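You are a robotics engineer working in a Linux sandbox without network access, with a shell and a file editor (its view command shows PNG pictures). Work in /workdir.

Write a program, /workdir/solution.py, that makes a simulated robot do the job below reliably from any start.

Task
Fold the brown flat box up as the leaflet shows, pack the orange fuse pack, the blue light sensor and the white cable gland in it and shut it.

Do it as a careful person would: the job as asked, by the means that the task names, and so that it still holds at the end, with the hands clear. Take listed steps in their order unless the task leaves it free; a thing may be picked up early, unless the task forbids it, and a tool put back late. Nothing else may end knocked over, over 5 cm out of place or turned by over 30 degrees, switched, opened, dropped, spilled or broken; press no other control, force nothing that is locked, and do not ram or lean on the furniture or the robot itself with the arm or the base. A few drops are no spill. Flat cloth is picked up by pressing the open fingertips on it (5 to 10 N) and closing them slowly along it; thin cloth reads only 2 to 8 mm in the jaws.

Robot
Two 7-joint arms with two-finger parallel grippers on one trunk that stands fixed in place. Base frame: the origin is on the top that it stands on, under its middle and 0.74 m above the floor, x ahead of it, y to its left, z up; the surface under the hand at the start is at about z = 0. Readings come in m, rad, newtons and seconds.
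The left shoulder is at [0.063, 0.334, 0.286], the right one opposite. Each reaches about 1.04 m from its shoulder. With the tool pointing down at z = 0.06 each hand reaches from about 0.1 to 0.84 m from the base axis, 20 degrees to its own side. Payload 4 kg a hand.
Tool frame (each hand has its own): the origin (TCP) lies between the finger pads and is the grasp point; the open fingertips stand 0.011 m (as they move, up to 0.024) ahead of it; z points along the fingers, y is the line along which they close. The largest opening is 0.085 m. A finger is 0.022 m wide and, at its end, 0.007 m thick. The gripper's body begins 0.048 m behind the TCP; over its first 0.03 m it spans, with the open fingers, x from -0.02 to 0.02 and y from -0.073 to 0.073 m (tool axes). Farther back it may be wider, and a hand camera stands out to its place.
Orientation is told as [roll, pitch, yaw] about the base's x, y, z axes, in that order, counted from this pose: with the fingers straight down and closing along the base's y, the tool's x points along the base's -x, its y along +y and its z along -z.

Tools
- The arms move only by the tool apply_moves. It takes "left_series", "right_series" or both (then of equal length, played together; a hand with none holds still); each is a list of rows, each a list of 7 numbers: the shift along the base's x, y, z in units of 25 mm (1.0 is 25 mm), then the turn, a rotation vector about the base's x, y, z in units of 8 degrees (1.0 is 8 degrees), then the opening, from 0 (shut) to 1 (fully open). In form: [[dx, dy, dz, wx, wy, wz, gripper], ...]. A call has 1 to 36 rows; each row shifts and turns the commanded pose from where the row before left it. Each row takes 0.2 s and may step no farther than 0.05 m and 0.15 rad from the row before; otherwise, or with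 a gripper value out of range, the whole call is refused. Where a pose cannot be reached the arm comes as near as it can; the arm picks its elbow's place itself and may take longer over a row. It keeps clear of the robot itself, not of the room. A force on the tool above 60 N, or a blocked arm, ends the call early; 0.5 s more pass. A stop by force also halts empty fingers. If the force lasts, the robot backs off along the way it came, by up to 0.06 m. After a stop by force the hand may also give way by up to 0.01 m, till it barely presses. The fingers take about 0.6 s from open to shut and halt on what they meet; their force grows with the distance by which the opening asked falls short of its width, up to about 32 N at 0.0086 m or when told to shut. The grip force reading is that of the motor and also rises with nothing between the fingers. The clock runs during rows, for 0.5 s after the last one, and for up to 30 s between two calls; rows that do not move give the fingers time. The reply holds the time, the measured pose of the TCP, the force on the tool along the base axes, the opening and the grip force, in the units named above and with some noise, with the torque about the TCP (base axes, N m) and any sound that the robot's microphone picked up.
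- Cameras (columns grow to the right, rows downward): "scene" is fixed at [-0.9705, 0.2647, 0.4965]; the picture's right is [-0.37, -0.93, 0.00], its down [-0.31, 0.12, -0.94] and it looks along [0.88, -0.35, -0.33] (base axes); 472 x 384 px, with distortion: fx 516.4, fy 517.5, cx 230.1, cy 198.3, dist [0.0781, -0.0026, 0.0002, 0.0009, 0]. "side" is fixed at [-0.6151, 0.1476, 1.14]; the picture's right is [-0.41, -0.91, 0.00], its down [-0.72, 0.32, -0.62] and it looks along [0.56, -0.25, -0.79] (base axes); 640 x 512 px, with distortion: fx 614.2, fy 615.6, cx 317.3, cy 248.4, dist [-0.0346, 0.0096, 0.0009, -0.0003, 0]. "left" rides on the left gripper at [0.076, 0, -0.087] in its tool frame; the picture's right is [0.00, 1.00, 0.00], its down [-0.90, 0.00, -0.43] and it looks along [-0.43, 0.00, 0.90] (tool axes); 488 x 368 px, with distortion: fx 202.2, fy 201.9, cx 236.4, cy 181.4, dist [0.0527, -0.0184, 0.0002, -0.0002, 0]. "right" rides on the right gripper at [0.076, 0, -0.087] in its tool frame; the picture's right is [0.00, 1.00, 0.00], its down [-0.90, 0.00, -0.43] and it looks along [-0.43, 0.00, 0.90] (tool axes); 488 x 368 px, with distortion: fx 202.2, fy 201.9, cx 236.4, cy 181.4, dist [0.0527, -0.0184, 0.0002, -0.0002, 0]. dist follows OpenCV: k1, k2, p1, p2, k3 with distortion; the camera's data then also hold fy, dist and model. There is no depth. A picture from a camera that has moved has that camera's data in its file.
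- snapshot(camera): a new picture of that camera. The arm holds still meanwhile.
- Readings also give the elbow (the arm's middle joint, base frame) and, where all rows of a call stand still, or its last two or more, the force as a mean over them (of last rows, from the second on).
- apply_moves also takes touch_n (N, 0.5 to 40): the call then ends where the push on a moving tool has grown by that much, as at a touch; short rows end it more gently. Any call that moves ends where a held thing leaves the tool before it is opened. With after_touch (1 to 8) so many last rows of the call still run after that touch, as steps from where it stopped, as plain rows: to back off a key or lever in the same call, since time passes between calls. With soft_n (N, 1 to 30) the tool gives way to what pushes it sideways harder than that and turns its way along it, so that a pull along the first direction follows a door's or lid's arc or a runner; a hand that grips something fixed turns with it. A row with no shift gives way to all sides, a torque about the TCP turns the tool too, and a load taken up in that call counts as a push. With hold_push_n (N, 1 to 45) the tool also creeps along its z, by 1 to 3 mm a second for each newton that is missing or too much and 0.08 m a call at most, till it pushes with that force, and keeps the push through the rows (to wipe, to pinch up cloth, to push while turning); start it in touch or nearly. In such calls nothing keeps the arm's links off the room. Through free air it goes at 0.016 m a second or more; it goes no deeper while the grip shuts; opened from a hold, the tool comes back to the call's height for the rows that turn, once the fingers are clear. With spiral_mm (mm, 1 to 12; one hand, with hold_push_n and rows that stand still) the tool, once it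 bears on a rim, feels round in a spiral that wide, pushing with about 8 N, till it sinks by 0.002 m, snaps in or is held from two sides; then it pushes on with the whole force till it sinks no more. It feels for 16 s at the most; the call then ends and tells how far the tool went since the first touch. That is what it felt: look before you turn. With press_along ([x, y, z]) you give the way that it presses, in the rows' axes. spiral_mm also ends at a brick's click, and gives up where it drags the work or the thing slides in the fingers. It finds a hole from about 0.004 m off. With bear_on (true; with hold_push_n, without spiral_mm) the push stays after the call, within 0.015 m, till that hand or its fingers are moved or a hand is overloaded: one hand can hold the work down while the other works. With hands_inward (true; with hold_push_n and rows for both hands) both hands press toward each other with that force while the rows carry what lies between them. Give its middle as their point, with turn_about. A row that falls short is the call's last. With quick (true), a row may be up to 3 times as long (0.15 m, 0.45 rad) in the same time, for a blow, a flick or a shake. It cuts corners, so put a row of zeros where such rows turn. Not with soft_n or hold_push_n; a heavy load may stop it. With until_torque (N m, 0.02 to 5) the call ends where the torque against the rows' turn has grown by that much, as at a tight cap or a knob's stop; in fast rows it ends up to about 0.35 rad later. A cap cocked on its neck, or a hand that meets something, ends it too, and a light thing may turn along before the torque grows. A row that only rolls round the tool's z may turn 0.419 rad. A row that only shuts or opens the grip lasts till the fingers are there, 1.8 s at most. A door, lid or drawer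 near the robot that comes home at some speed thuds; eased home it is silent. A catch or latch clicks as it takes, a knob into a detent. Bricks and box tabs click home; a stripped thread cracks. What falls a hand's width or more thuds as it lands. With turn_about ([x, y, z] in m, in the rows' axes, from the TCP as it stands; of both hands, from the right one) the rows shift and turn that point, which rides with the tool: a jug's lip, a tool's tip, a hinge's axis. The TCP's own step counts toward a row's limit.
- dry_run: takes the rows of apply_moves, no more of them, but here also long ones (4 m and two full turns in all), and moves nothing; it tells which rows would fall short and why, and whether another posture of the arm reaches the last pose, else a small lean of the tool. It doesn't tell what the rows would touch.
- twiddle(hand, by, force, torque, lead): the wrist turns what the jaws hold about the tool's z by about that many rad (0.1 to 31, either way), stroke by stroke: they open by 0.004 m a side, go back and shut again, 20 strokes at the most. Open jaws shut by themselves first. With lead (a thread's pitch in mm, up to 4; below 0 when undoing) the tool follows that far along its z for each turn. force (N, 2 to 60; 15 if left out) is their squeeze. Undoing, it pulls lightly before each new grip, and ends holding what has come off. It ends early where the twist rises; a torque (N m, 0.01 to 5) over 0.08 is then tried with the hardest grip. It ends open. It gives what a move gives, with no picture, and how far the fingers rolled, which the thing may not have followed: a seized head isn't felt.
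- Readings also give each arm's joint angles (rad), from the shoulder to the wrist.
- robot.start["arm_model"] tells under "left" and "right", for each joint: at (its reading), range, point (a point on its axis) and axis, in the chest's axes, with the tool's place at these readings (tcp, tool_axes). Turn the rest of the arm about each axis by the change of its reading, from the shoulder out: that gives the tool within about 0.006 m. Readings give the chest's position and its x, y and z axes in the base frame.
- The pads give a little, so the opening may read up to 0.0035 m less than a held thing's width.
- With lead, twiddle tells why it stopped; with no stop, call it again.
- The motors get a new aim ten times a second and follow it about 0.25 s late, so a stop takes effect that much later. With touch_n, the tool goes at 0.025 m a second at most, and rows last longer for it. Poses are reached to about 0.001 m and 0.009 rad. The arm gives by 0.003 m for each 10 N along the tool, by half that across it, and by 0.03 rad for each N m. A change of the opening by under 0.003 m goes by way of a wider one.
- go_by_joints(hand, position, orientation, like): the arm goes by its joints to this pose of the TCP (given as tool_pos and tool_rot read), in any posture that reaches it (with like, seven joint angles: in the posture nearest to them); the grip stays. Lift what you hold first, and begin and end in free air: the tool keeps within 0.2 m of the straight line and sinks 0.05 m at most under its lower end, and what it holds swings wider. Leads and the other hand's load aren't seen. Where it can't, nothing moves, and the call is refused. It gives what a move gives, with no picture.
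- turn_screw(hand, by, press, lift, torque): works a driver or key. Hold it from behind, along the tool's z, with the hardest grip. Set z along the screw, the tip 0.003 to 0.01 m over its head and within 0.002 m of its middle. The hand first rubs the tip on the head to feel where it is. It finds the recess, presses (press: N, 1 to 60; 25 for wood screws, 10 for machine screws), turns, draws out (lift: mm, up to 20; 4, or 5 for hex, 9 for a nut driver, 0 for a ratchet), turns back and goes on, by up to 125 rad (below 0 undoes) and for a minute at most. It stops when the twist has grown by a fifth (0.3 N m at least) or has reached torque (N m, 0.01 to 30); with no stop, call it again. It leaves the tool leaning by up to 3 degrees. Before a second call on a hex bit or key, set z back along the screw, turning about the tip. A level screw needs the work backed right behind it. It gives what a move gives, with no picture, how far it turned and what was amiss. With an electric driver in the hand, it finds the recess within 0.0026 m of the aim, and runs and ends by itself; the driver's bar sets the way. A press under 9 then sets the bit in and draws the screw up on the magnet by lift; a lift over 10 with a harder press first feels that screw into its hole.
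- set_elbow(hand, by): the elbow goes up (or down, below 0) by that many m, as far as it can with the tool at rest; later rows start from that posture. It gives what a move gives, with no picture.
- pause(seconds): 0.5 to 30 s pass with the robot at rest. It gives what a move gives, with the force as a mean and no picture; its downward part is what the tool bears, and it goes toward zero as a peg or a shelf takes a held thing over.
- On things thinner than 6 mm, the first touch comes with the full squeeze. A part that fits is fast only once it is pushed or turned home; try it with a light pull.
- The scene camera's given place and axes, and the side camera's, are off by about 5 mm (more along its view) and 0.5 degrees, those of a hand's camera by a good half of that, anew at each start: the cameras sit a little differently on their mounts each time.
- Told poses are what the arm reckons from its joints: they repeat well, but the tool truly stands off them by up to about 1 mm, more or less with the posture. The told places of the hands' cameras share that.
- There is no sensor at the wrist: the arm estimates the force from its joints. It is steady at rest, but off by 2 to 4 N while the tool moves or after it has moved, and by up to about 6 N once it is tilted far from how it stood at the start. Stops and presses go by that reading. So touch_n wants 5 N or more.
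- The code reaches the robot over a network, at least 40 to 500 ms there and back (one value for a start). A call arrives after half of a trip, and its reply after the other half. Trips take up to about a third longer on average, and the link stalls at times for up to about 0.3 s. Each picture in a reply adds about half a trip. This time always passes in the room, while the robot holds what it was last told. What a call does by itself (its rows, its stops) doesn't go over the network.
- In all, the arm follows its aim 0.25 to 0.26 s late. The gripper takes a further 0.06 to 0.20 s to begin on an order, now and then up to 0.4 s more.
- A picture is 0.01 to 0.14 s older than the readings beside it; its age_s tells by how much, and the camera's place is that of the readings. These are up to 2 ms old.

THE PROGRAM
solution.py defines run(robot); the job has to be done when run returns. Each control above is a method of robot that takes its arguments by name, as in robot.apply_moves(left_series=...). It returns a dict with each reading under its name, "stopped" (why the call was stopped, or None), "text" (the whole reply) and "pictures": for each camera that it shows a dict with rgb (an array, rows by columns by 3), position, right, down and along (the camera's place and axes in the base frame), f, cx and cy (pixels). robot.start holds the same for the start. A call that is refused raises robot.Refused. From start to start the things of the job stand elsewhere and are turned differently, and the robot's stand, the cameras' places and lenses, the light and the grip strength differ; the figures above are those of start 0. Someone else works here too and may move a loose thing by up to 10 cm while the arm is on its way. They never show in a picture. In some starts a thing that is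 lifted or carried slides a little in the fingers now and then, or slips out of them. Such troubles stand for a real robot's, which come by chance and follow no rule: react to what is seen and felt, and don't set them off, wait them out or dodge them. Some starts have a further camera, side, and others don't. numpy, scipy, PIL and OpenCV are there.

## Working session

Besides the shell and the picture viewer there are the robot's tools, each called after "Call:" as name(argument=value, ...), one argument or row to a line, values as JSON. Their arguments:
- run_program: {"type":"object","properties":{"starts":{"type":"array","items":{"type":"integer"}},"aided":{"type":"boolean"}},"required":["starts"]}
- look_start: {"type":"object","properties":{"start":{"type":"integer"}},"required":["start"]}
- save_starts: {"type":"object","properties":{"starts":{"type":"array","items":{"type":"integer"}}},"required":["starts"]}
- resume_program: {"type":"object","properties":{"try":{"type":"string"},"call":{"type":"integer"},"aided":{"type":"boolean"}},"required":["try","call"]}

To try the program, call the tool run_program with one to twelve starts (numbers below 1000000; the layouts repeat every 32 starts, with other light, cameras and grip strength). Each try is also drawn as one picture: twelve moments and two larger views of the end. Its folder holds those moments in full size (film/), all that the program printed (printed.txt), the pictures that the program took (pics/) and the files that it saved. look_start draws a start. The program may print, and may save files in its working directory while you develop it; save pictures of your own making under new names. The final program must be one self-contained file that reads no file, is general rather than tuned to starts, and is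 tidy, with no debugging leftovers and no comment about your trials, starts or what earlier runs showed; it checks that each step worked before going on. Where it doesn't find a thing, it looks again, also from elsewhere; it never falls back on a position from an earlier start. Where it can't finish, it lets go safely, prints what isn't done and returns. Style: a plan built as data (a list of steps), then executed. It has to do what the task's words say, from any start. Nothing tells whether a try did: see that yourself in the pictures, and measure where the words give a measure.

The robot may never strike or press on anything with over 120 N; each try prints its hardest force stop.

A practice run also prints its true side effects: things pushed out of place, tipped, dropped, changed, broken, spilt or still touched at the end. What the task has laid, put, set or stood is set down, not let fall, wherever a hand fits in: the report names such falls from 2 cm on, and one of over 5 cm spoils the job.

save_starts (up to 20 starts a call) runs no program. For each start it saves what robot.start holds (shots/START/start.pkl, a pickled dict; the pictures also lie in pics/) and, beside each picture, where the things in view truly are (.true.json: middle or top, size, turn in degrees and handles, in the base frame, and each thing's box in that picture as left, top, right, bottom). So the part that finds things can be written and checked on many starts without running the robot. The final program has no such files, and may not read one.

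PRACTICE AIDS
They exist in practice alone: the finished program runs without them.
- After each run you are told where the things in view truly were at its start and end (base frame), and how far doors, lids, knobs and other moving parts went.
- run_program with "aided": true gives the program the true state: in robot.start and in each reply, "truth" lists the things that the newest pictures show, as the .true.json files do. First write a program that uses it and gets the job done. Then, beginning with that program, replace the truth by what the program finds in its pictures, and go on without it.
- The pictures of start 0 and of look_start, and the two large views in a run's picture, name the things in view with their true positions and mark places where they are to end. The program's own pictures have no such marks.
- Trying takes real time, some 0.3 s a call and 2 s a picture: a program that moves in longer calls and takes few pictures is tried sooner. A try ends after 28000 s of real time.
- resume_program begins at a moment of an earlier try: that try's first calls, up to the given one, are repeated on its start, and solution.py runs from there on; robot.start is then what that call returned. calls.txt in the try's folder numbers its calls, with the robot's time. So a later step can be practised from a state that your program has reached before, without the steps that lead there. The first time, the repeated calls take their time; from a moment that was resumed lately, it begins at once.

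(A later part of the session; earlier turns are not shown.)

```bash
cd /workdir && cat src/6_job.py
```

```text
# ---------------------------------------------------------------- the job's state, and getting to the work

def apart(a, b):
    """How far two places are from each other, a degree counting as 3 mm."""
    return np.hypot(norm((a - b)[..., :2]), 3 * wrap((a - b)[..., 2]))


@cache
def viewpoints(height, away_from=None):
    """The role of holding the hand's camera over a frame's origin, turned away from a given azimuth."""
    def style(azimuth, tilt, aside):
        axes = lean(X, tilt) @ facing(X)
        camera = height * np.array([np.tan(np.radians(8 + tilt)), aside, 1])
        pose = Pose(camera - axes @ CAMERA_AT, axes, 0.0).at((0, 0, azimuth))
        return Style(lambda: pose, abs(tilt) / 80 + abs(aside) / 2)

    return Role([style(*option) for option in grid(np.arange(0, 360, 30), (-20, 0, 20), (-0.4, 0, 0.4))
                 if away_from is None or abs(wrap(option[0] - away_from)) >= 110], [()])


class Job:
    """What is known of the box, the parts and the room, kept up to date by looking."""

    def __init__(self, robot):
        self.robot, self.arms, self.room = robot, Arms(robot), Room()
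        self.cameras = {name: Camera(name, picture) for name, picture in robot.start["pictures"].items()}
        self.fixed = [name for name in self.cameras if name not in HANDS]
        self.place, self.angles = None, {}
        self.parts = {}

    def card(self):
        return np.zeros((0, 3)) if self.place is None else to_world(self.place, card_points(self.angles))

    def loose(self):
        """The parts that lie on the bench, each as a ball."""
        return {name: dots([*place[:2], 5], np.hypot(*PARTS[name].size[:2]) / 2 + 5)
                for name, place in self.parts.items() if not self.lies_in_box(name)}

    def choose(self, roles, place, hands=HANDS):
        return choose(self.room, roles, place, self.arms.joints(), joined([dots(()), *self.loose().values()]), hands)

    def airspace(self, hand):
        return Airspace(self.room, hand, self.arms.pose(hand).opening, self.card(), self.arms.balls(OTHER[hand]))

    def step_aside(self, hand, work):
        route = self.airspace(hand).way_out(self.arms.joints()[hand], work)
        if route:
            self.arms.travel(hand, route)
        return bool(route)

    def bring(self, choice, busy=dots(())):
        """Takes the chosen hands to their first keys, and an idle arm out of their way and of a busy space."""
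        arms, goals = self.arms, {trial.hand: trial for trial in choice.trials}
        work = joined([trial.swept for trial in choice.trials] + [busy])
        arms.open_to({hand: min(arms.aim[hand].opening, goals[hand].role.openings[0] if hand in goals else 0)
                      for hand in HANDS})
        for hand in HANDS:
            if hand not in goals and arms.balls(hand).gap(work) < 25 and not self.step_aside(hand, work):
                raise Trouble(f"the {hand} arm finds no way out")
        waiting = list(goals)
        for _ in range(8):
            routes = ((hand, self.airspace(hand).route(arms.joints()[hand], goals[hand].q)) for hand in waiting
                      if body_balls(hand, goals[hand].q, 0).gap(arms.balls(OTHER[hand])) > 0)
            hand, route = next((found for found in routes if found[1]), (waiting[0], None))
            if route:
                arms.travel(hand, route)
                waiting.remove(hand)
            else:
                way = body_balls(hand, np.linspace(arms.joints()[hand], goals[hand].q, 6), 0)
                way = Balls(way.centres.reshape(-1, 3), np.tile(way.radii, 6))
                if not self.step_aside(OTHER[hand], way):
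                    self.step_aside(OTHER[hand], goals[hand].swept)
                waiting = [hand] + [other for other in goals if other != hand]
            if not waiting:
                arms.open_to({hand: trial.role.openings[0] for hand, trial in goals.items()})
                return
        raise Trouble("the arms find no way to the work")

    def view(self, name, picture=None):
        bodies = [self.arms.balls(hand) for hand in HANDS] + [dots(list(SHOULDER.values()), 100)]
        bodies += [dots(np.linspace(a, b, int(1.2 * norm(b - a) / radius) + 2), radius) for a, b, radius in POSTS]
        if self.arms.carrying:
            bodies += [dots(tip_of(self.arms.pose(hand), -8 * Z), 38) for hand in HANDS]
        body = joined(bodies)
        view = View(self.cameras[name], picture or self.robot.snapshot(camera=name)["pictures"][name],
                    Balls(body.centres, body.radii + 4))
        view.ignore_leaflet(self.room.leaflet)
        return view

    def from_above(self, place, height, hands=HANDS):
        """Takes a hand's camera over a place and gives its view; asked again, one from another side."""
        place, azimuth = np.array([place[0], place[1], 0.0]), None
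        for _ in range(2):
            choice = self.choose([viewpoints(height, azimuth)], place, hands)
            if not choice:
                return
            self.bring(choice, dots([place + Z * share * height for share in (0.3, 0.6)], 70))
            hand = choice.trials[0].hand
            azimuth = round(np.degrees(np.arctan2(*self.arms.pose(hand).axes[1::-1, 0])))
            yield self.view(hand)

    def note_furniture(self, views):
        leaflet = find_leaflet(views, self.place)
        if leaflet is not None:
            for view in views:
                view.ignore_leaflet(leaflet)
            bench = find_bench(views, leaflet, np.vstack([to_world(leaflet, LEAFLET), *SHOULDER.values(), self.place]))
            if bench is not None:
                self.room.leaflet, self.room.bench = leaflet, bench

    def note_parts(self, views, names, within=np.inf):
        """Takes over where views show parts, the clearest view counting; gives the doubts of those seen."""
        doubts = {}
        for name in names:
            others = dots([place * [1, 1, 0] for other, place in self.parts.items() if other != name], 24)
            before = self.parts.get(name)
            finds = [find for view in views for find in find_part(view, name)
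                     if self.room.inside(find.place) > -10 and dots(find.place * [1, 1, 0]).gap(others) > 0
                     and (before is None or norm((find.place - before)[:2]) < within)]
            if finds:
                place, doubts[name] = min(finds, key=lambda find: find.doubt)
                if before is None or within == np.inf or norm((place - before)[:2]) > 1.5 * doubts[name]:
                    self.parts[name] = place
        return doubts

    def survey(self):
        """Finds the blank, the furniture and the parts, and learns how the cameras sit on their mounts."""
        views = [self.view(name, picture) for name, picture in self.robot.start["pictures"].items()]
        further = (view for y in (-300, 0, 300) for view in self.from_above((450, y), 520))
        while (place := find_blank(views)) is None:
            views.append(next(further, None))
            if not views[-1]:
                raise Trouble("the flat box is nowhere to be seen")
        self.place = place
        self.note_furniture(views)
        for height in (430, 480, 380):
            middle = to_world(self.place, 40 * Y[None])[0]
            views = [view for hand in HANDS for view in self.from_above(middle, height, [hand])]
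            views += [self.view(name) for name in self.fixed]
            for camera in self.cameras.values():
                camera.mount = np.zeros(6)
            place = find_blank(views)
            fit = fit_box(views, self.place if place is None else place, {}, calibrate=True)
            self.place = fit.place
            self.note_furniture(views)
            if fit.share > 0.6 and self.room.bench is not None:
                break
        else:
            raise Trouble("the flat box and the bench cannot be made out")
        self.room.doubt = 12.0
        self.note_parts(views, PARTS)
        for name in PARTS:
            if name not in self.parts:
                self.find_again(name)

    def believe(self, fit):
        """Takes over the box's place from a fit that deserves it; tells whether it did."""
        sure = fit.share > 0.55 and (fit.doubt < 4.5 or apart(fit.place, self.place) < 8)
        if sure:
            self.place = fit.place
        return sure

    def glance(self, hands):
        """Brings the places of the box and the parts up to date from where hands are; tells whether it could."""
        views = [self.view(hand) for hand in hands]
        self.note_parts(views, self.loose(), 160)
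        return self.believe(locate_box(views, self.place, self.angles))

    def find_box(self):
        """Makes sure of the box's place from above."""
        views = [self.view(name) for name in self.fixed]
        for view in self.from_above(self.place, 420):
            views.append(view)
            starts = self.place + grid((0, -150, 150), (0, -150, 150), [0])
            if any(self.believe(locate_box(views, start, self.angles)) for start in starts):
                return
        raise Trouble("the box cannot be made out")

    def check(self, folds):
        """Measures hinges, from further sides when in doubt; tells whether each stands in its range."""
        usual = {name: angles[1] for name, angles in folds.items()}
        views = [self.view(hand) for hand in HANDS]
        further = self.from_above(to_world(self.place, card_points({**self.angles, **usual}, folds)).mean(0), 350)
        while True:
            angles = {**self.angles, **usual}
            for _ in range(2):
                measured, lead = measure_hinges(views, locate_box(views, self.place, angles).place, angles, list(folds))
                angles.update({name: usual[name] if abs(angle - usual[name]) < 7 else angle
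                               for name, angle in measured.items()})
            self.angles = {name: angle for name, angle in angles.items() if angle > 12}
            right = all(low <= measured[name] <= high for name, (low, _, high) in folds.items())
            sure = self.believe(locate_box(views, self.place, self.angles)) and lead > 150
            view = None if sure and (right or len(views) > 2) else next(further, None)
            if not view:
                return right
            views.append(view)

    def begin(self, roles, path=()):
        """Gets hands to the start of roles on the box, clears parts out of their way, and makes sure of the box."""
        for _ in range(8):
            planned, choice = self.place, self.choose(roles, self.place)
            if not choice:
                raise Trouble("the hands do not reach the work")
            zone = joined([trial.swept for trial in choice.trials] + [dots(self.card(), -25)]
                          + [dots(to_world(place, card_points(self.angles)[::3]), 12) for place in path])
            if self.clear_away(zone):
                continue
            dome = grid((-60, 60), (-110, 0, 110, 220), (80,))
            self.bring(choice, dots(to_world([self.place, *path], dome), 105))
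            if not self.glance([trial.hand for trial in choice.trials]):
                self.find_box()
                if apart(planned, self.place) < 20:
                    self.bring(choice)
            if apart(planned, self.place) < 20 and not self.in_the_way(zone):
                workers = [Worker(self.arms, trial, self.place) for trial in choice.trials]
                together(workers, [[worker.hover] for worker in workers], 20)
                return workers
        raise Trouble("the things do not stay where they were seen")

    def in_the_way(self, zone):
        return [name for name, ball in self.loose().items() if ball.gap(zone) < 0]

    def clear_away(self, zone):
        """Puts the parts that lie in a zone on free spots of the bench; tells whether there were any."""
        names = self.in_the_way(zone)
        for name in names:
            spots = to_world(self.room.bench, grid(*[np.arange(70 - half, half - 69, 29) for half in BENCH_HALF], [0]))
            others = joined([dots(())] + [ball for other, ball in self.loose().items() if other != name])
            balls = Balls(spots[:, None] + Z * 10, np.array([40.0]))
            room = np.minimum(balls.gap(joined([zone, dots(self.card()[::3])])), 200)
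            worth = room - 0.3 * norm(spots - self.parts[name] * [1, 1, 0])
            worth[(room < 20) | (balls.gap(others) < 25) | (self.room.gap(balls) < 80)] = -np.inf
            for _ in range(12):
                spot = spots[np.argmax(worth)]
                if np.isfinite(worth.max()) and self.plan_lift(name, [self.parts[name], spot + Z * self.parts[name][2]]):
                    self.shift_part(name, lambda: spot + Z * self.parts[name][2])
                    break
                worth[norm(spots - spot) < 70] = -np.inf
            else:
                raise Trouble(f"there is no free spot for the {name}")
        return bool(names)

    def plan_lift(self, name, ends):
        try:
            return self.choose([lifting(PARTS[name], ends, self.card())], ORIGIN)
        except Trouble:
            return None

    def find_again(self, name):
        """Looks for a part from above where it was, then all over the bench."""
        middles = [self.parts[name]] if name in self.parts else []
        middles += [self.place, *sorted(to_world(self.room.bench, grid((-460, -150, 150, 460), (-170, 130), [0])),
                                        key=lambda middle: norm((middle - self.place)[:2]))]
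        if not any(self.note_parts([view], [name]) for middle in middles for view in self.from_above(middle, 380)):
            raise Trouble(f"the {name} is nowhere to be seen")

    def reach_for(self, name, target):
        """Takes a hand over a part till a close look bears its place out; gives the hand and the ends of its way."""
        for _ in range(6):
            ends = [self.parts[name], target()]
            choice = self.plan_lift(name, ends)
            if not choice:
                raise Trouble(f"no hand can take the {name} to its place")
            self.bring(choice)
            hand = Worker(self.arms, choice.trials[0], ORIGIN)
            doubt = self.note_parts([self.view(hand.hand)], [name]).get(name)
            if doubt is None:
                self.find_again(name)
                continue
            seen = self.parts[name] - Z * 180 * round((self.parts[name][2] - ends[0][2]) / 180)
            if apart(ends[0], seen) < (45 if doubt < 5 else 12):
                ends[0] = self.parts[name] = seen
                return hand, ends
        raise Trouble(f"the {name} does not stay where it was seen")

    def shift_part(self, name, target, boxed=False):
        """Sets a part down on the bench or in the box, at the place that target() gives; gives the hand used."""
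        arms, width = self.arms, PARTS[name].size[1]
        for _ in range(5):
            hand, ends = self.reach_for(name, target)
            hand.go((0, 60, width + 24), speed=20)
            hand.go((0, GRIP_HEIGHT, width + 24), speed=8)
            hand.go((0, GRIP_HEIGHT, 0))
            try:
                arms.carrying = True
                hold_fast(hand, [(share, None, 0) for share in np.linspace(0, 1, 7)], 18)
                if boxed and not (self.glance([hand.hand]) and apart(ends[1], target()) < 45):
                    raise Trouble("the box is no longer where it was")
                ends[1] = target()
                set_down(hand, 1, CARD * boxed)
                self.parts[name] = ends[1]
                return hand.hand
            except Trouble as trouble:
                print(f"moving the {name}: {trouble}")
            if holds(hand):
                arms.move({hand.hand: [arms.aim[hand.hand].shifted(Z * (HOVER - tip_of(arms.aim[hand.hand])[2]))]}, 10)
                hand.go((0, HOVER, 0), speed=18)
                set_down(hand, 0, 0)
                self.find_box()
            else:
                self.parts[name] = arms.pose(hand.hand).point * [1, 1, 0]
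                arms.withdraw()
                self.find_again(name)
        raise Trouble(f"the {name} does not stay in the fingers")

    def lies_in_box(self, name):
        return (np.abs(to_local(self.place, self.parts[name])[:2]) < (80, 66)).all()

    def berth(self, places, angles):
        """How far the box, folded so and at these places, is from the furniture, the posts and the bench's edge."""
        card = np.vstack([card_points(angles)[::9], *[PANELS[n].corners @ R.T + t for n, (R, t) in fold(angles).items()]])
        gaps = self.room.inside(to_world(places, np.vstack([PANELS["floor"].corners, 215 * Y]))).min(1) - 10
        on = np.nonzero(gaps > -60)[0]
        points = to_world(places[on], card)
        gaps[on] = np.minimum.reduce([gaps[on], self.room.to_furniture(points).min(1) - 5,
                                      self.room.to_posts(points[:, card[:, 2] > 8]).min(1, initial=99) - 10])
        return gaps

    def stations(self, demands):
        """Places that the box can slide to, best first for the coming steps, with how well each suits them."""
        steps = np.arange(-630, 631, 30)
        places = self.place + grid(steps, steps, np.arange(-90, 91, 10) if handles(self) else [0])
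        places = places[self.room.inside(places * [1, 1, 0]) > 90]
        least = min(0, self.berth(self.place[None], self.angles)[0] - 3)
        for share in (1, 0.5, 0.25, 0.75, 0.12, 0.37, 0.62, 0.87):
            places = places[self.berth(between(self.place, places, share), self.angles) > least * (1 - share ** 3)]
        worth = -apart(places, self.place) / 1500
        for ball in self.loose().values():
            near = cdist(to_world(places, card_points(self.angles)[::25]).reshape(-1, 3), ball.centres) < 60
            worth -= 0.15 * near.reshape(len(places), -1).any(1)
        alive, angles = np.arange(len(places)), self.angles
        for k, (roles, folds) in enumerate(demands):
            angles = {**angles, **folds}
            alive = alive[self.berth(places[alive], angles) > 0]
            rough = rough_worth(self.room, roles, places[alive])
            alive, rough = alive[np.isfinite(rough)], rough[np.isfinite(rough)]
            worth[alive] += 0.7 ** k * (0.8 + rough)
            if k == 0:
                able = alive
            alive = alive[np.argsort(-worth[alive])[:600]]
        able = able[np.argsort(-worth[able])]
        return places[able], worth[able]

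    def settle(self, demands, move_anyway=False):
        """Slides the box to a better place, unless the hands can do the next step well where it is."""
        roles, folds = demands[0]
        here = self.berth(self.place[None], {**self.angles, **folds})[0] > -8 and self.choose(roles, self.place)
        if here and here.ease > 0.3 and not move_anyway:
            return
        best = (here.ease + 0.1 if here and not move_anyway else 0, None)
        places, _ = self.stations(demands)
        places = places[apart(places, self.place) > (60 if move_anyway else 20)]
        for _ in range(25):
            if not len(places) or best[0] > 0.45:
                break
            there = self.choose(roles, places[0])
            if there and there.ease > best[0] and self.choose([sliding(self, places[0])], self.place):
                best = there.ease, places[0]
            places = places[apart(places, places[0]) > 45]
        if best[1] is not None:
            (carry_box if handles(self) else drag_blank)(self, best[1])
```

```bash
cd /workdir && cat src/7_steps.py
```

```text
# ---------------------------------------------------------------- ways of holding the hand

HOVER = 115
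GRIP_HEIGHT = 4.5
SWAYS = (0, -12, 12, -25, 25)


def standing(*states):
    """Points of the card that is off the bench in any of these states."""
    points = np.vstack([card_points(angles) for angles in states])
    return points[points[:, 2] > 8]


def planar(root, out, camera, sway):
    """Poses in the upright plane along a level direction: how far out, how high, the outward tilt, the opening.

    With the camera in that plane, the point meant is on the fingertips' inward edge; else it is their middle.
    """
    upright, edge = turn(out, sway) @ facing(camera), -11 * (camera @ out) * X
    rise = abs(sin(sway)) * (7 if edge.any() else 11)

    def pose(r, z, tilt=0, opening=0):
        return tip_at(root + out * r + Z * (z + rise), lean(out, tilt) @ upright, opening, edge)

    return pose


def in_plane(root, out, cameras, sways=SWAYS, offsets=(0,)):
    return [Style(planar(root + offset * np.cross(Z, out), out, camera, sway), abs(sway) / 150 + abs(offset) / 300)
            for camera in cameras for sway in sways for offset in offsets]


def span(inner, outer):
    """Plane coordinates that put the two open fingertips at two points of the plane."""
    (r0, z0), (r1, z1) = inner, outer
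    return (r0 + r1) / 2, (z0 + z1) / 2, np.degrees(np.arctan2(z0 - z1, r1 - r0)), np.hypot(r1 - r0, z1 - z0)


def outer_tip(r, z, tilt, opening):
    """Plane coordinates that put the outer one of the open fingertips at a point."""
    return r - opening / 2 * cos(tilt), z + opening / 2 * sin(tilt), tilt, opening


def pressing(spot, spread, tilts):
    """Styles that set the shut fingertips on the card near a spot, the hand leaning any way."""
    def style(azimuth, tilt, roll):
        away = spin(azimuth) @ X
        axes = lean(away, tilt) @ facing(spin(azimuth + roll) @ X)
        point = spot + spread * away + Z * (CARD + np.abs(axes[2, :2]) @ (11, 7))
        return Style(lambda z, shift=ORIGIN: tip_at(point + Z * z + shift, axes), tilt / 250 + 0.03 * bool(roll))

    return [style(*option) for option in grid(np.arange(0, 360, 30), tilts, (0, 90, 180, 270))
            if option[1] or not option[2]]


@cache
def holding(y, spread_x, spread_y, *states):
    """The role of holding the box down near a point of its middle line."""
    return Role(pressing(y * Y, np.array([spread_x, spread_y, 0]), (15, 27, 38)), [(HOVER,), (50,), (0,)],
                standing(*[dict(state) for state in states]), touching=0)


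def hold_down(holder, newtons):
    holder.go((14,), speed=12)
    holder.tare()
    holder.go((-2,), speed=5)
    holder.press(newtons)


def let_go(holder):
    holder.go((4,), speed=8)
    holder.go(holder.hover, speed=25)


# ---------------------------------------------------------------- moving the things

def lifting(part, ends, card):
    """The role of taking a part from one place to another; a height of None is just clear of the card."""
    width = part.size[1]

    def style(side, tilt, half_turn, bow):
        axes = lean(X, tilt) @ facing(side * X)

        def place(share):
            across = unit(np.cross(Z, ends[1] - ends[0]))
            return between(ends[0], ends[1] + Z * half_turn, share) + bow * sin(180 * share) * across

        def pose(share, z, opening):
            if z is None:
                near = [place(s)[:2] for s in np.clip(share + np.linspace(-1, 1, 7) / 6, 0, 1)]
                z = 18 + card[cdist(card[:, :2], near).min(1) < 62, 2].max(initial=16)
            return tip_at(Z * (z + 11 * abs(sin(tilt))), axes, width)._replace(opening=opening).at(place(share))

        return Style(pose, abs(tilt) / 100 + abs(bow) / 800 + abs(wrap(ends[1][2] + half_turn - ends[0][2])) / 1200)

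    keys = [(0, HOVER, width + 24), (0, GRIP_HEIGHT, width + 24), *[(share, None, 0) for share in np.linspace(0, 1, 7)],
            (1, GRIP_HEIGHT + CARD, width + 14), (1, HOVER, width + 14)]
    options = grid((1, -1), (0, -15, 15, -30, 30), (0, 180), (0, -130, 130))
    return Role([style(*option) for option in options], keys, card[card[:, 2] > 8])


def holds(hand):
    return hand.arms.pose(hand.hand).opening > 10


def hold_fast(hand, path, speed):
    """Moves a hand that has to have something in its fingers before and after."""
    if holds(hand):
        hand.go(*path, speed=speed)
    if not holds(hand):
        raise Trouble("the fingers are empty")


def set_down(hand, share, level):
    """Sets what a lifting hand holds down on a level at one end of its way, and draws the hand clear."""
    low = GRIP_HEIGHT + level + 0.5
    hold_fast(hand, [(share, None, 0), (share, low + 14, 0)], 10)
    hold_fast(hand, [(share, low, 0)], 4)
    hand.arms.carrying, opening = False, hand.arms.pose(hand.hand).opening + 14
    hand.go((share, low, opening))
    hand.go((share, 30, opening), speed=8)
    hand.go((share, HOVER, opening), speed=20)


def handles(job):
    """The walls that stand to be gripped, each with its outward direction and its distance from the middle."""
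    walls = {"left side": (-X, 96.5), "right side": (X, 96.5), "front wall": (-Y, 78)}
    return {name: wall for name, wall in walls.items() if job.angles.get(name, 0) > 70}


def sliding(job, target):
    """The role that slides the box to a place: by a wall that stands, or with a fingertip on the flat blank."""
    goal = np.r_[to_local(job.place, target * [1, 1, 0])[:2], wrap(target[2] - job.place[2])]
    if not handles(job):
        stroke = unit(goal * [1, 1, 0]) * min(170, norm(goal[:2]) / 0.55)
        styles = [style for y in (0, 205) for style in pressing(y * Y - stroke / 4, 0, (0, 20, 35))]
        return Role(styles, [(HOVER,), (0,), (0, stroke / 2), (0, stroke), (HOVER, stroke)])

    def carried(style, slant):
        def pose(z, opening, share):
            grip = style.pose(z * sin(slant), z * cos(slant), slant)
            return grip._replace(opening=opening).at(between(ORIGIN, goal, share))

        return Style(pose, style.cost)

    styles = [carried(style, 90 - job.angles[name]) for name, (out, r) in handles(job).items()
              for style in in_plane(out * r, out, (np.cross(Z, out), np.cross(out, Z)))]
    return Role(styles, [(HOVER, 36, 0), (22, 36, 0), (22, 0, 1 / 3), (22, 0, 2 / 3), (22, 30, 1), (HOVER, 30, 1)])


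def drag_blank(job, target):
    """The flat blank follows a pressed fingertip about half the way, so it takes several strokes."""
    for _ in range(10):
        if norm((target - job.place)[:2]) < 15:
            return
        target = np.r_[target[:2], job.place[2]]
        role = sliding(job, target)
        finger, = job.begin([role], between(job.place, target, np.linspace(0, 1, 6)[:, None]))
        stroke = spin(job.place[2]) @ role.keys[-1][1]
        hold_down(finger, 10)
        job.arms.move({finger.hand: [job.arms.aim[finger.hand].shifted(stroke)]}, 9)
        finger.go((20, role.keys[-1][1]), role.keys[-1], speed=20)
        job.place = job.place + 0.55 * stroke
        if not job.glance([finger.hand]):
            job.find_box()


def carry_box(job, target):
    start = job.place
    hand, = job.begin([sliding(job, target)], between(start, target, np.linspace(0, 1, 7)[:, None]))
    hand.go((22, 36, 0), speed=10)
    hand.go((22, 0, 0))
    hand.go(*[(22, 0, share) for share in np.linspace(0, 1, 9)[1:]], speed=14)
    hand.go((22, 30, 1))
    hand.go((HOVER, 30, 1), speed=15)
    job.place = job.place + target - start
    if not job.glance([hand.hand]):
        job.find_box()


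# ---------------------------------------------------------------- folding

SIDES_UP = {"left side": 87, "right side": 87}
EARS_IN = {**SIDES_UP, **{f"{side} {end} ear": 84 for side in SIDES for end in ENDS}}
TRAY = {name: 90 for name in [*EARS_IN, "front wall", "wall top", "inner wall"]}
WINGS_UP = {**TRAY, "left wing": 96, "right wing": 96}
LID_READY = {**WINGS_UP, "flap": 60, "back wall": 37}


def frozen(angles):
    return tuple(angles.items())


def bear_on_edges(fingers, edges, newtons):
    """Sets fingertips on the bench outside edges of the card and pushes in with a force; gives how deep each aims."""
    start = max(edges) + 8
    together(fingers, [[(start, 6)]] * len(fingers), 12)
    for finger in fingers:
        finger.tare()
    outward = [finger.way((0, 0), (1, 0)) for finger in fingers]
    depths = np.full(len(fingers), 0.45 * newtons)
    together(fingers, [[(start, -2), (r, -2)] for r in edges - depths], 5)
    for _ in range(4):
        force = np.mean([finger.force() @ out for finger, out in zip(fingers, outward)])
        if force > 0.9 * newtons or depths.max() >= 1.3 * newtons:
            break
        gives = np.array([max(3, finger.give() @ out) for finger, out in zip(fingers, outward)])
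        depths = np.minimum(depths + gives * (newtons / max(force, 0.4 * newtons) - 1), 1.3 * newtons)
        together(fingers, [[(r, -2)] for r in edges - depths], 4)
    return depths


def prise_up(fingers, flat, width, newtons):
    """Starts flat panels folding by pushing on their edges and lifting, then gets the fingers under them.

    A finger whose panel is up already only braces the box at that panel's foot.
    """
    def lifted(depth, angle):
        slant = max(0, angle - 10)
        return width * cos(angle) - depth * cos(slant), width * sin(angle) - 2 - 11 * sin(slant)

    def braced(depth, angle):
        return CARD / 2 - depth * (1 - angle / 40), -2

    if any(flat):
        depths = bear_on_edges(fingers, np.where(flat, width, CARD / 2), newtons)
        together(fingers, [[(lifted if lies else braced)(depth, angle) for angle in range(5, 41, 5)]
                           for lies, depth in zip(flat, depths)], 3)
        fingers[0].arms.pause(2)
        together(fingers, [[(width - 8, 27), (width + 9, 30)]] * len(fingers), 8)
    together(fingers, [[(width + 9, 30), (width + 9, 1), (width - 7, 1)]] * len(fingers), 8)


def crease(finger, width, angle, seconds):
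    """Pushes a started panel upright and on to an angle, and holds it there for the crease to set."""
    rising = [(width * cos(a) - 7, 1 + width * (sin(a) - sin(15)) - max(0, a - 45) / 5.5) for a in (25, 35, 45, 60, 75, 90)]
    beyond = [((19 + a / 10) * cos(a), CARD / 2 + (19 + a / 10) * sin(a)) for a in (*range(120, angle - 5, 21), angle)]
    finger.go(*rising, *beyond, speed=6)
    finger.arms.pause(seconds)
    finger.go(*beyond[-2::-1], (-3, 31), (14, 30), speed=10)


@cache
def edge_roles(hinge, y, width, state):
    keys = [(width + 8, HOVER), (width + 8, -2), (-3, 2), (-30, 15), (20, HOVER)]
    return tuple(Role(in_plane(np.array([sx * hinge, y, 0]), sx * X, (X, -X)), keys, standing(dict(state)))
                 for sx in SIDES.values())


def fold_pair(job, roles, panel, width, newtons, angle):
    """Folds two opposite panels up; the hands push against each other, so the blank stays where it is."""
    fingers = job.begin(roles)
    prise_up(fingers, [f"{side} {panel}" not in job.angles for side in SIDES], width, newtons)
    first, second = fingers
    crease(first, width, angle, 5)
    first.go((14, 2), (-3, 2), speed=10)
    crease(second, width, angle, 5)
    together(fingers, [[(25, 30), (25, HOVER)]] * 2, 20)


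@cache
def ear_roles(side, end):
    """One hand holds the floor down; the other's fingertip circles the ear's hinge, from outside or from over it."""
    sx, sy = SIDES[side], ENDS[end]

    def circling(axes, radius, climb, cost):
        def pose(angle, z=0):
            r, height = radius - 6 * climb * np.clip(angle / 90, 0, 1), 14 + 22 * climb * np.clip(angle / 55, 0, 1)
            angle = max(angle, -45 + 10 * climb)
            return tip_at((sx * (97 - r * sin(angle)), sy * (78 + r * cos(angle)), max(z, height)), axes)

        return Style(pose, cost)

    styles = [circling(lean(sx * X, 6) @ lean(sy * Y, tilt) @ facing(camera), 42, 0, abs(tilt - 20) / 150)
              for tilt in (5, 14, 24, 34) for camera in (X, -X)]
    styles += [circling(lean(sx * X, 18) @ lean(-sy * Y, 27) @ facing(camera), 52, 1, 0.25) for camera in (Y, -Y)]
    others = [name for name in PANELS if name != f"{side} {end} ear"]
    card = np.vstack([card_points(state, others) for state in (SIDES_UP, EARS_IN)])
    return (holding(0, 35, 30, frozen(SIDES_UP), frozen(EARS_IN)),
            Role(styles, [(-45, HOVER), (-45,), (40,), (130,), (45, HOVER)], card[card[:, 2] > 8]))


def fold_ear(job, roles):
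    holder, finger = job.begin(roles)
    hold_down(holder, 16)
    finger.go((-45,), speed=12)
    finger.go(*[(angle,) for angle in (-20, 0, 25, 45, 70, 90, 105, 120, 130)], speed=8)
    job.arms.pause(5)
    finger.go((100,), (70,), (45,), (45, HOVER), speed=20)
    let_go(holder)


def inner_face(wall, bend, r):
    """In the front plane, the point r along the inner wall's outside; it is bent so far against the front wall."""
    angles = wall + np.array([0, min(90, bend * (0.6 - max(0, bend - 120) / 600)), bend])
    lengths = np.array([51, 6.8, r])
    return 81.6 + lengths @ cos(angles) + 1.5 * sin(angles[2]), 1.5 + lengths @ sin(angles) - 1.5 * cos(angles[2])


CURL = [(*inner_face(wall, bend, 33), tilt) for wall, bend, tilt in
        ((10, 25, 45), (25, 45, 35), (35, 70, 20), (38, 100, 5), (36, 120, 0), (32, 138, 0))]
RAISE = [outer_tip(81.6 + 44 * cos(a) + 1.5 * sin(a), 1.5 + 44 * sin(a) - 1.5 * cos(a), 35, OPEN)
         for a in (25, 40, 55, 70, 80, 86)]
CATCH = [outer_tip(85, 46, 45, OPEN), outer_tip(82, 47, 45, 46)]
ROLL = [span(inner_face(90, bend, r), (81, z)) for bend, r, z in
        ((80, 39, 42), (95, 40, 38), (110, 41, 32), (125, 42, 24), (140, 42, 16))]


@cache
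def front_roles(across):
    """One hand holds the floor down while the other works on the front wall, its fingers across or along it."""
    if across:
        keys = [outer_tip(170, HOVER, 35, OPEN), outer_tip(160, 7, 35, OPEN), *CATCH, ROLL[1],
                (78, 7, 0, 30), (78, HOVER, 0, 30)]
        worker = Role(in_plane(ORIGIN, -Y, (X, -X), (0, -10, 10, -20, 20)), keys)
    else:
        keys = [(197, HOVER), (197, -2), (128, 78), (190, 17, 45), CURL[2], CURL[-1], (180, HOVER)]
        worker = Role(in_plane(ORIGIN, -Y, (Y, -Y)), keys, standing(EARS_IN))
    return holding(25, 25, 15, frozen(EARS_IN)), worker


def curl_front(job, roles):
    """Lifts the front strip by its edge, then creases the wall top so that the inner wall will roll in."""
    holder, finger = job.begin(roles)
    hold_down(holder, 27)
    depth, = bear_on_edges([finger], np.array([188.5]), 12)
    path = []
    for a in (6, 12, 18, 24):
        angles, lengths = a * np.array([1, 1.55, 2.05]), np.array([51, 6.8, 48.6])
        path.append((81.6 + lengths @ cos(angles) - depth * cos(2 * a - 10), lengths @ sin(angles) - 2 - 3 * sin(2 * a)))
    finger.go(*path, (152, 68), (140, 75), (128, 78), speed=3.5)
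    job.arms.pause(4)
    finger.go((150, 72), (200, 72), speed=10)
    finger.go((200, 30, 45), (190, 17, 45), speed=20)
    finger.go(*CURL, speed=4.5)
    job.arms.pause(5)
    finger.go(inner_face(32, 100, 33), inner_face(25, 70, 38), (175, 85), (180, HOVER), speed=10)
    let_go(holder)


def lock_front(job, roles):
    """The outer finger raises the front wall, the inner one rolls the inner wall down; a press sets the tabs."""
    holder, hand = job.begin(roles)
    hold_down(holder, 27)
    hand.go(outer_tip(170, 30, 35, OPEN), speed=12)
    hand.go(outer_tip(160, 7, 35, OPEN), outer_tip(130, 7, 35, OPEN), *RAISE, CATCH[0])
    hand.tare()
    for coordinates in (CATCH[1], *ROLL):
        hand.go(coordinates)
        if norm(hand.force()) > 42 or job.arms.pose(hand.hand).opening > coordinates[3] + 9:
            raise Trouble("the inner wall jams")
    hand.go(*[outer_tip(81, 13, 0, opening) for opening in (36, 30, 24, 18, 12)], (78, 13, 0, 6))
    hand.go((78, 6, 0, 6), speed=3)
    hand.go((78, 6, 0, 0))
    job.arms.pause(3)
    hand.go((78, 7, 0, 28))
    hand.go((78, 72, 0, 28), speed=15)
    hand.go((78, 72))
    hand.tare()
    hand.go((78, 50), speed=5)
    hand.press(32)
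    job.arms.pause(1)
    hand.go((78, 60), (78, HOVER), speed=15)
    let_go(holder)


@cache
def flap_roles():
    keys = [(52, HOVER), (52, -2), (-16, 28), (30, HOVER)]
    return (holding(200, 15, 15, frozen(WINGS_UP)),
            Role(in_plane(285.2 * Y, Y, (Y, -Y), offsets=(0, -30, 30)), keys, standing(WINGS_UP)))


def fold_flap(job, roles):
    """The flap is left well short of square: its spring is what keeps the lid shut."""
    holder, finger = job.begin(roles)
    hold_down(holder, 32)
    prise_up([finger], ["flap" not in job.angles], 43.8, 19)
    crease(finger, 43.8, 122, 4)
    finger.go((30, HOVER), speed=20)
    let_go(holder)


@cache
def back_wall_roles():
    """A grip on the front wall that tips the tray over the back wall's crease, drawing it forward as it goes."""
    hinge = np.array([0, 81.6, CARD / 2])

    def tipping(style, draw):
        def pose(z, opening, angle=0, lift=0):
            grip, R = style.pose(0, z), turn(X, -angle)
            return Pose(hinge + R @ (grip.point - hinge) - Y * draw * min(1, angle / 40) + Z * lift, R @ grip.axes, opening)

        return Style(pose, style.cost)

    styles = [tipping(style, draw) for style in in_plane(-78 * Y, -Y, (X, -X), SWAYS + (-35, 35)) for draw in (0, 75, 150)]
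    return Role(styles, [(HOVER, 28), (14, 28), (14, 0, 20), (14, 0, 40), (14, 0, 66), (14, 0, 92)]),


def fold_back_wall(job, roles):
    hand, = job.begin(roles)
    hand.go((14, 28), speed=10)
    hand.go((14, 0))
    angles = (5, 10, 15, 20, 30, 40, 50, 60, 70, 80, 92)
    hand.go(*[(14, 0, angle, -2) for angle in angles], speed=18)
    job.arms.pause(5)
    hand.go(*[(14, 0, angle, 1) for angle in angles[-2::-1]], (14, 0), speed=22)
    hand.go((14, 28))
    hand.go((HOVER, 28), speed=15)


# ---------------------------------------------------------------- packing and shutting

def packing_roles(job, name):
    """What packing asks of the box's place: a hand that can pick the part up has to reach the part's slot."""
    slot = np.array(PARTS[name].slot, float)
    role = lifting(PARTS[name], [slot, slot], card_points(LID_READY))
    pick = lifting(PARTS[name], [job.parts[name]] * 2, np.zeros((0, 3)))
    role.hands = [hand for hand in HANDS if job.room.rough_ease(pick, hand, ORIGIN[None]).max() > 0.1]
    return role,


def pack(job, _, name):
    """Sets a part down in its slot, and looks whether it lies in the box."""
    slot = np.array(PARTS[name].slot, float)
    hand = job.shift_part(name, lambda: to_world(job.place, slot[None] * [1, 1, 0])[0] + Z * (job.place[2] + slot[2]), True)
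    if not job.note_parts([job.view(hand)], [name], 40):
        job.find_again(name)


def on_lid(angle, r):
    """In the back plane, the point r along the lid's outside when it stands so far open."""
    return 81.6 - r * cos(angle) + 1.5 * sin(angle), 52.5 + r * sin(angle) + 1.5 * cos(angle)


SWING = [(81.6 + r * cos(a), r * sin(a) - 3, 25) for a, r in ((40, 192), (48, 190), (60, 185), (75, 180), (90, 175),
                                                              (100, 172), (108, 168), (116, 163), (124, 157), (132, 151))]


@cache
def shutting_roles():
    rear = [(290, 215, 25), (290, 100, 25), SWING[2], SWING[-1], span(on_lid(30, 62), (84, 38)),
            span(on_lid(-6, 62), (84, 28)), span(on_lid(40, 62), (110, 70))]
    front = [(125, HOVER, 30, OPEN), (84, 38, 30, OPEN), (125, 110, 40, OPEN), (58, 75, 40, OPEN)]
    return (Role(in_plane(ORIGIN, Y, (X, -X)), rear), Role(in_plane(ORIGIN, -Y, (-Y,), (0, -8, 8)), front))


def shut_lid(job, roles):
    """The rear hand swings the lid over and presses it home; the front one stops the box, then tucks the flap in."""
    rear, front = job.begin(roles)
    front.go((100, 38, 30, OPEN), speed=12)
    front.go((84, 38, 30, OPEN))
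    rear.go((290, 100, 25), (255, 105, 25), *SWING, speed=12)
    near, far = np.array(on_lid(30, 62)), np.array(on_lid(30, 110))
    rear.go(span(far, far + (4, -3)), span(far, far + (57, -40)), span(near, near + (62, -42)), span(near, (84, 38)), speed=8)
    front.go((125, 50, 40, OPEN), (125, 110, 40, OPEN), speed=20)
    rear.go(span(on_lid(22, 62), (84, 36)), speed=8)
    front.go(*[(r, z, 40, OPEN) for r, z in ((88, 100), (76, 90), (68, 80), (58, 75))], speed=8)
    together([rear, front], [[span(on_lid(angle, 62), (84, z)) for angle, z in ((16, 34), (10, 32), (4, 30))],
                             [(r, z, 40, OPEN) for r, z in ((59, 74), (66, 70), (72, 67))]], 4)
    front.go((100, 80, 40, OPEN), speed=8)
    rear.go(span(on_lid(-6, 62), (84, 28)), speed=6)
    job.arms.pause(3)
    rear.go(span(on_lid(3, 62), (88, 32)), span(on_lid(40, 62), (110, 70)), span((30, 170), (100, 140)), speed=10)
    front.go((140, HOVER + 20, 40, OPEN), speed=20)
```

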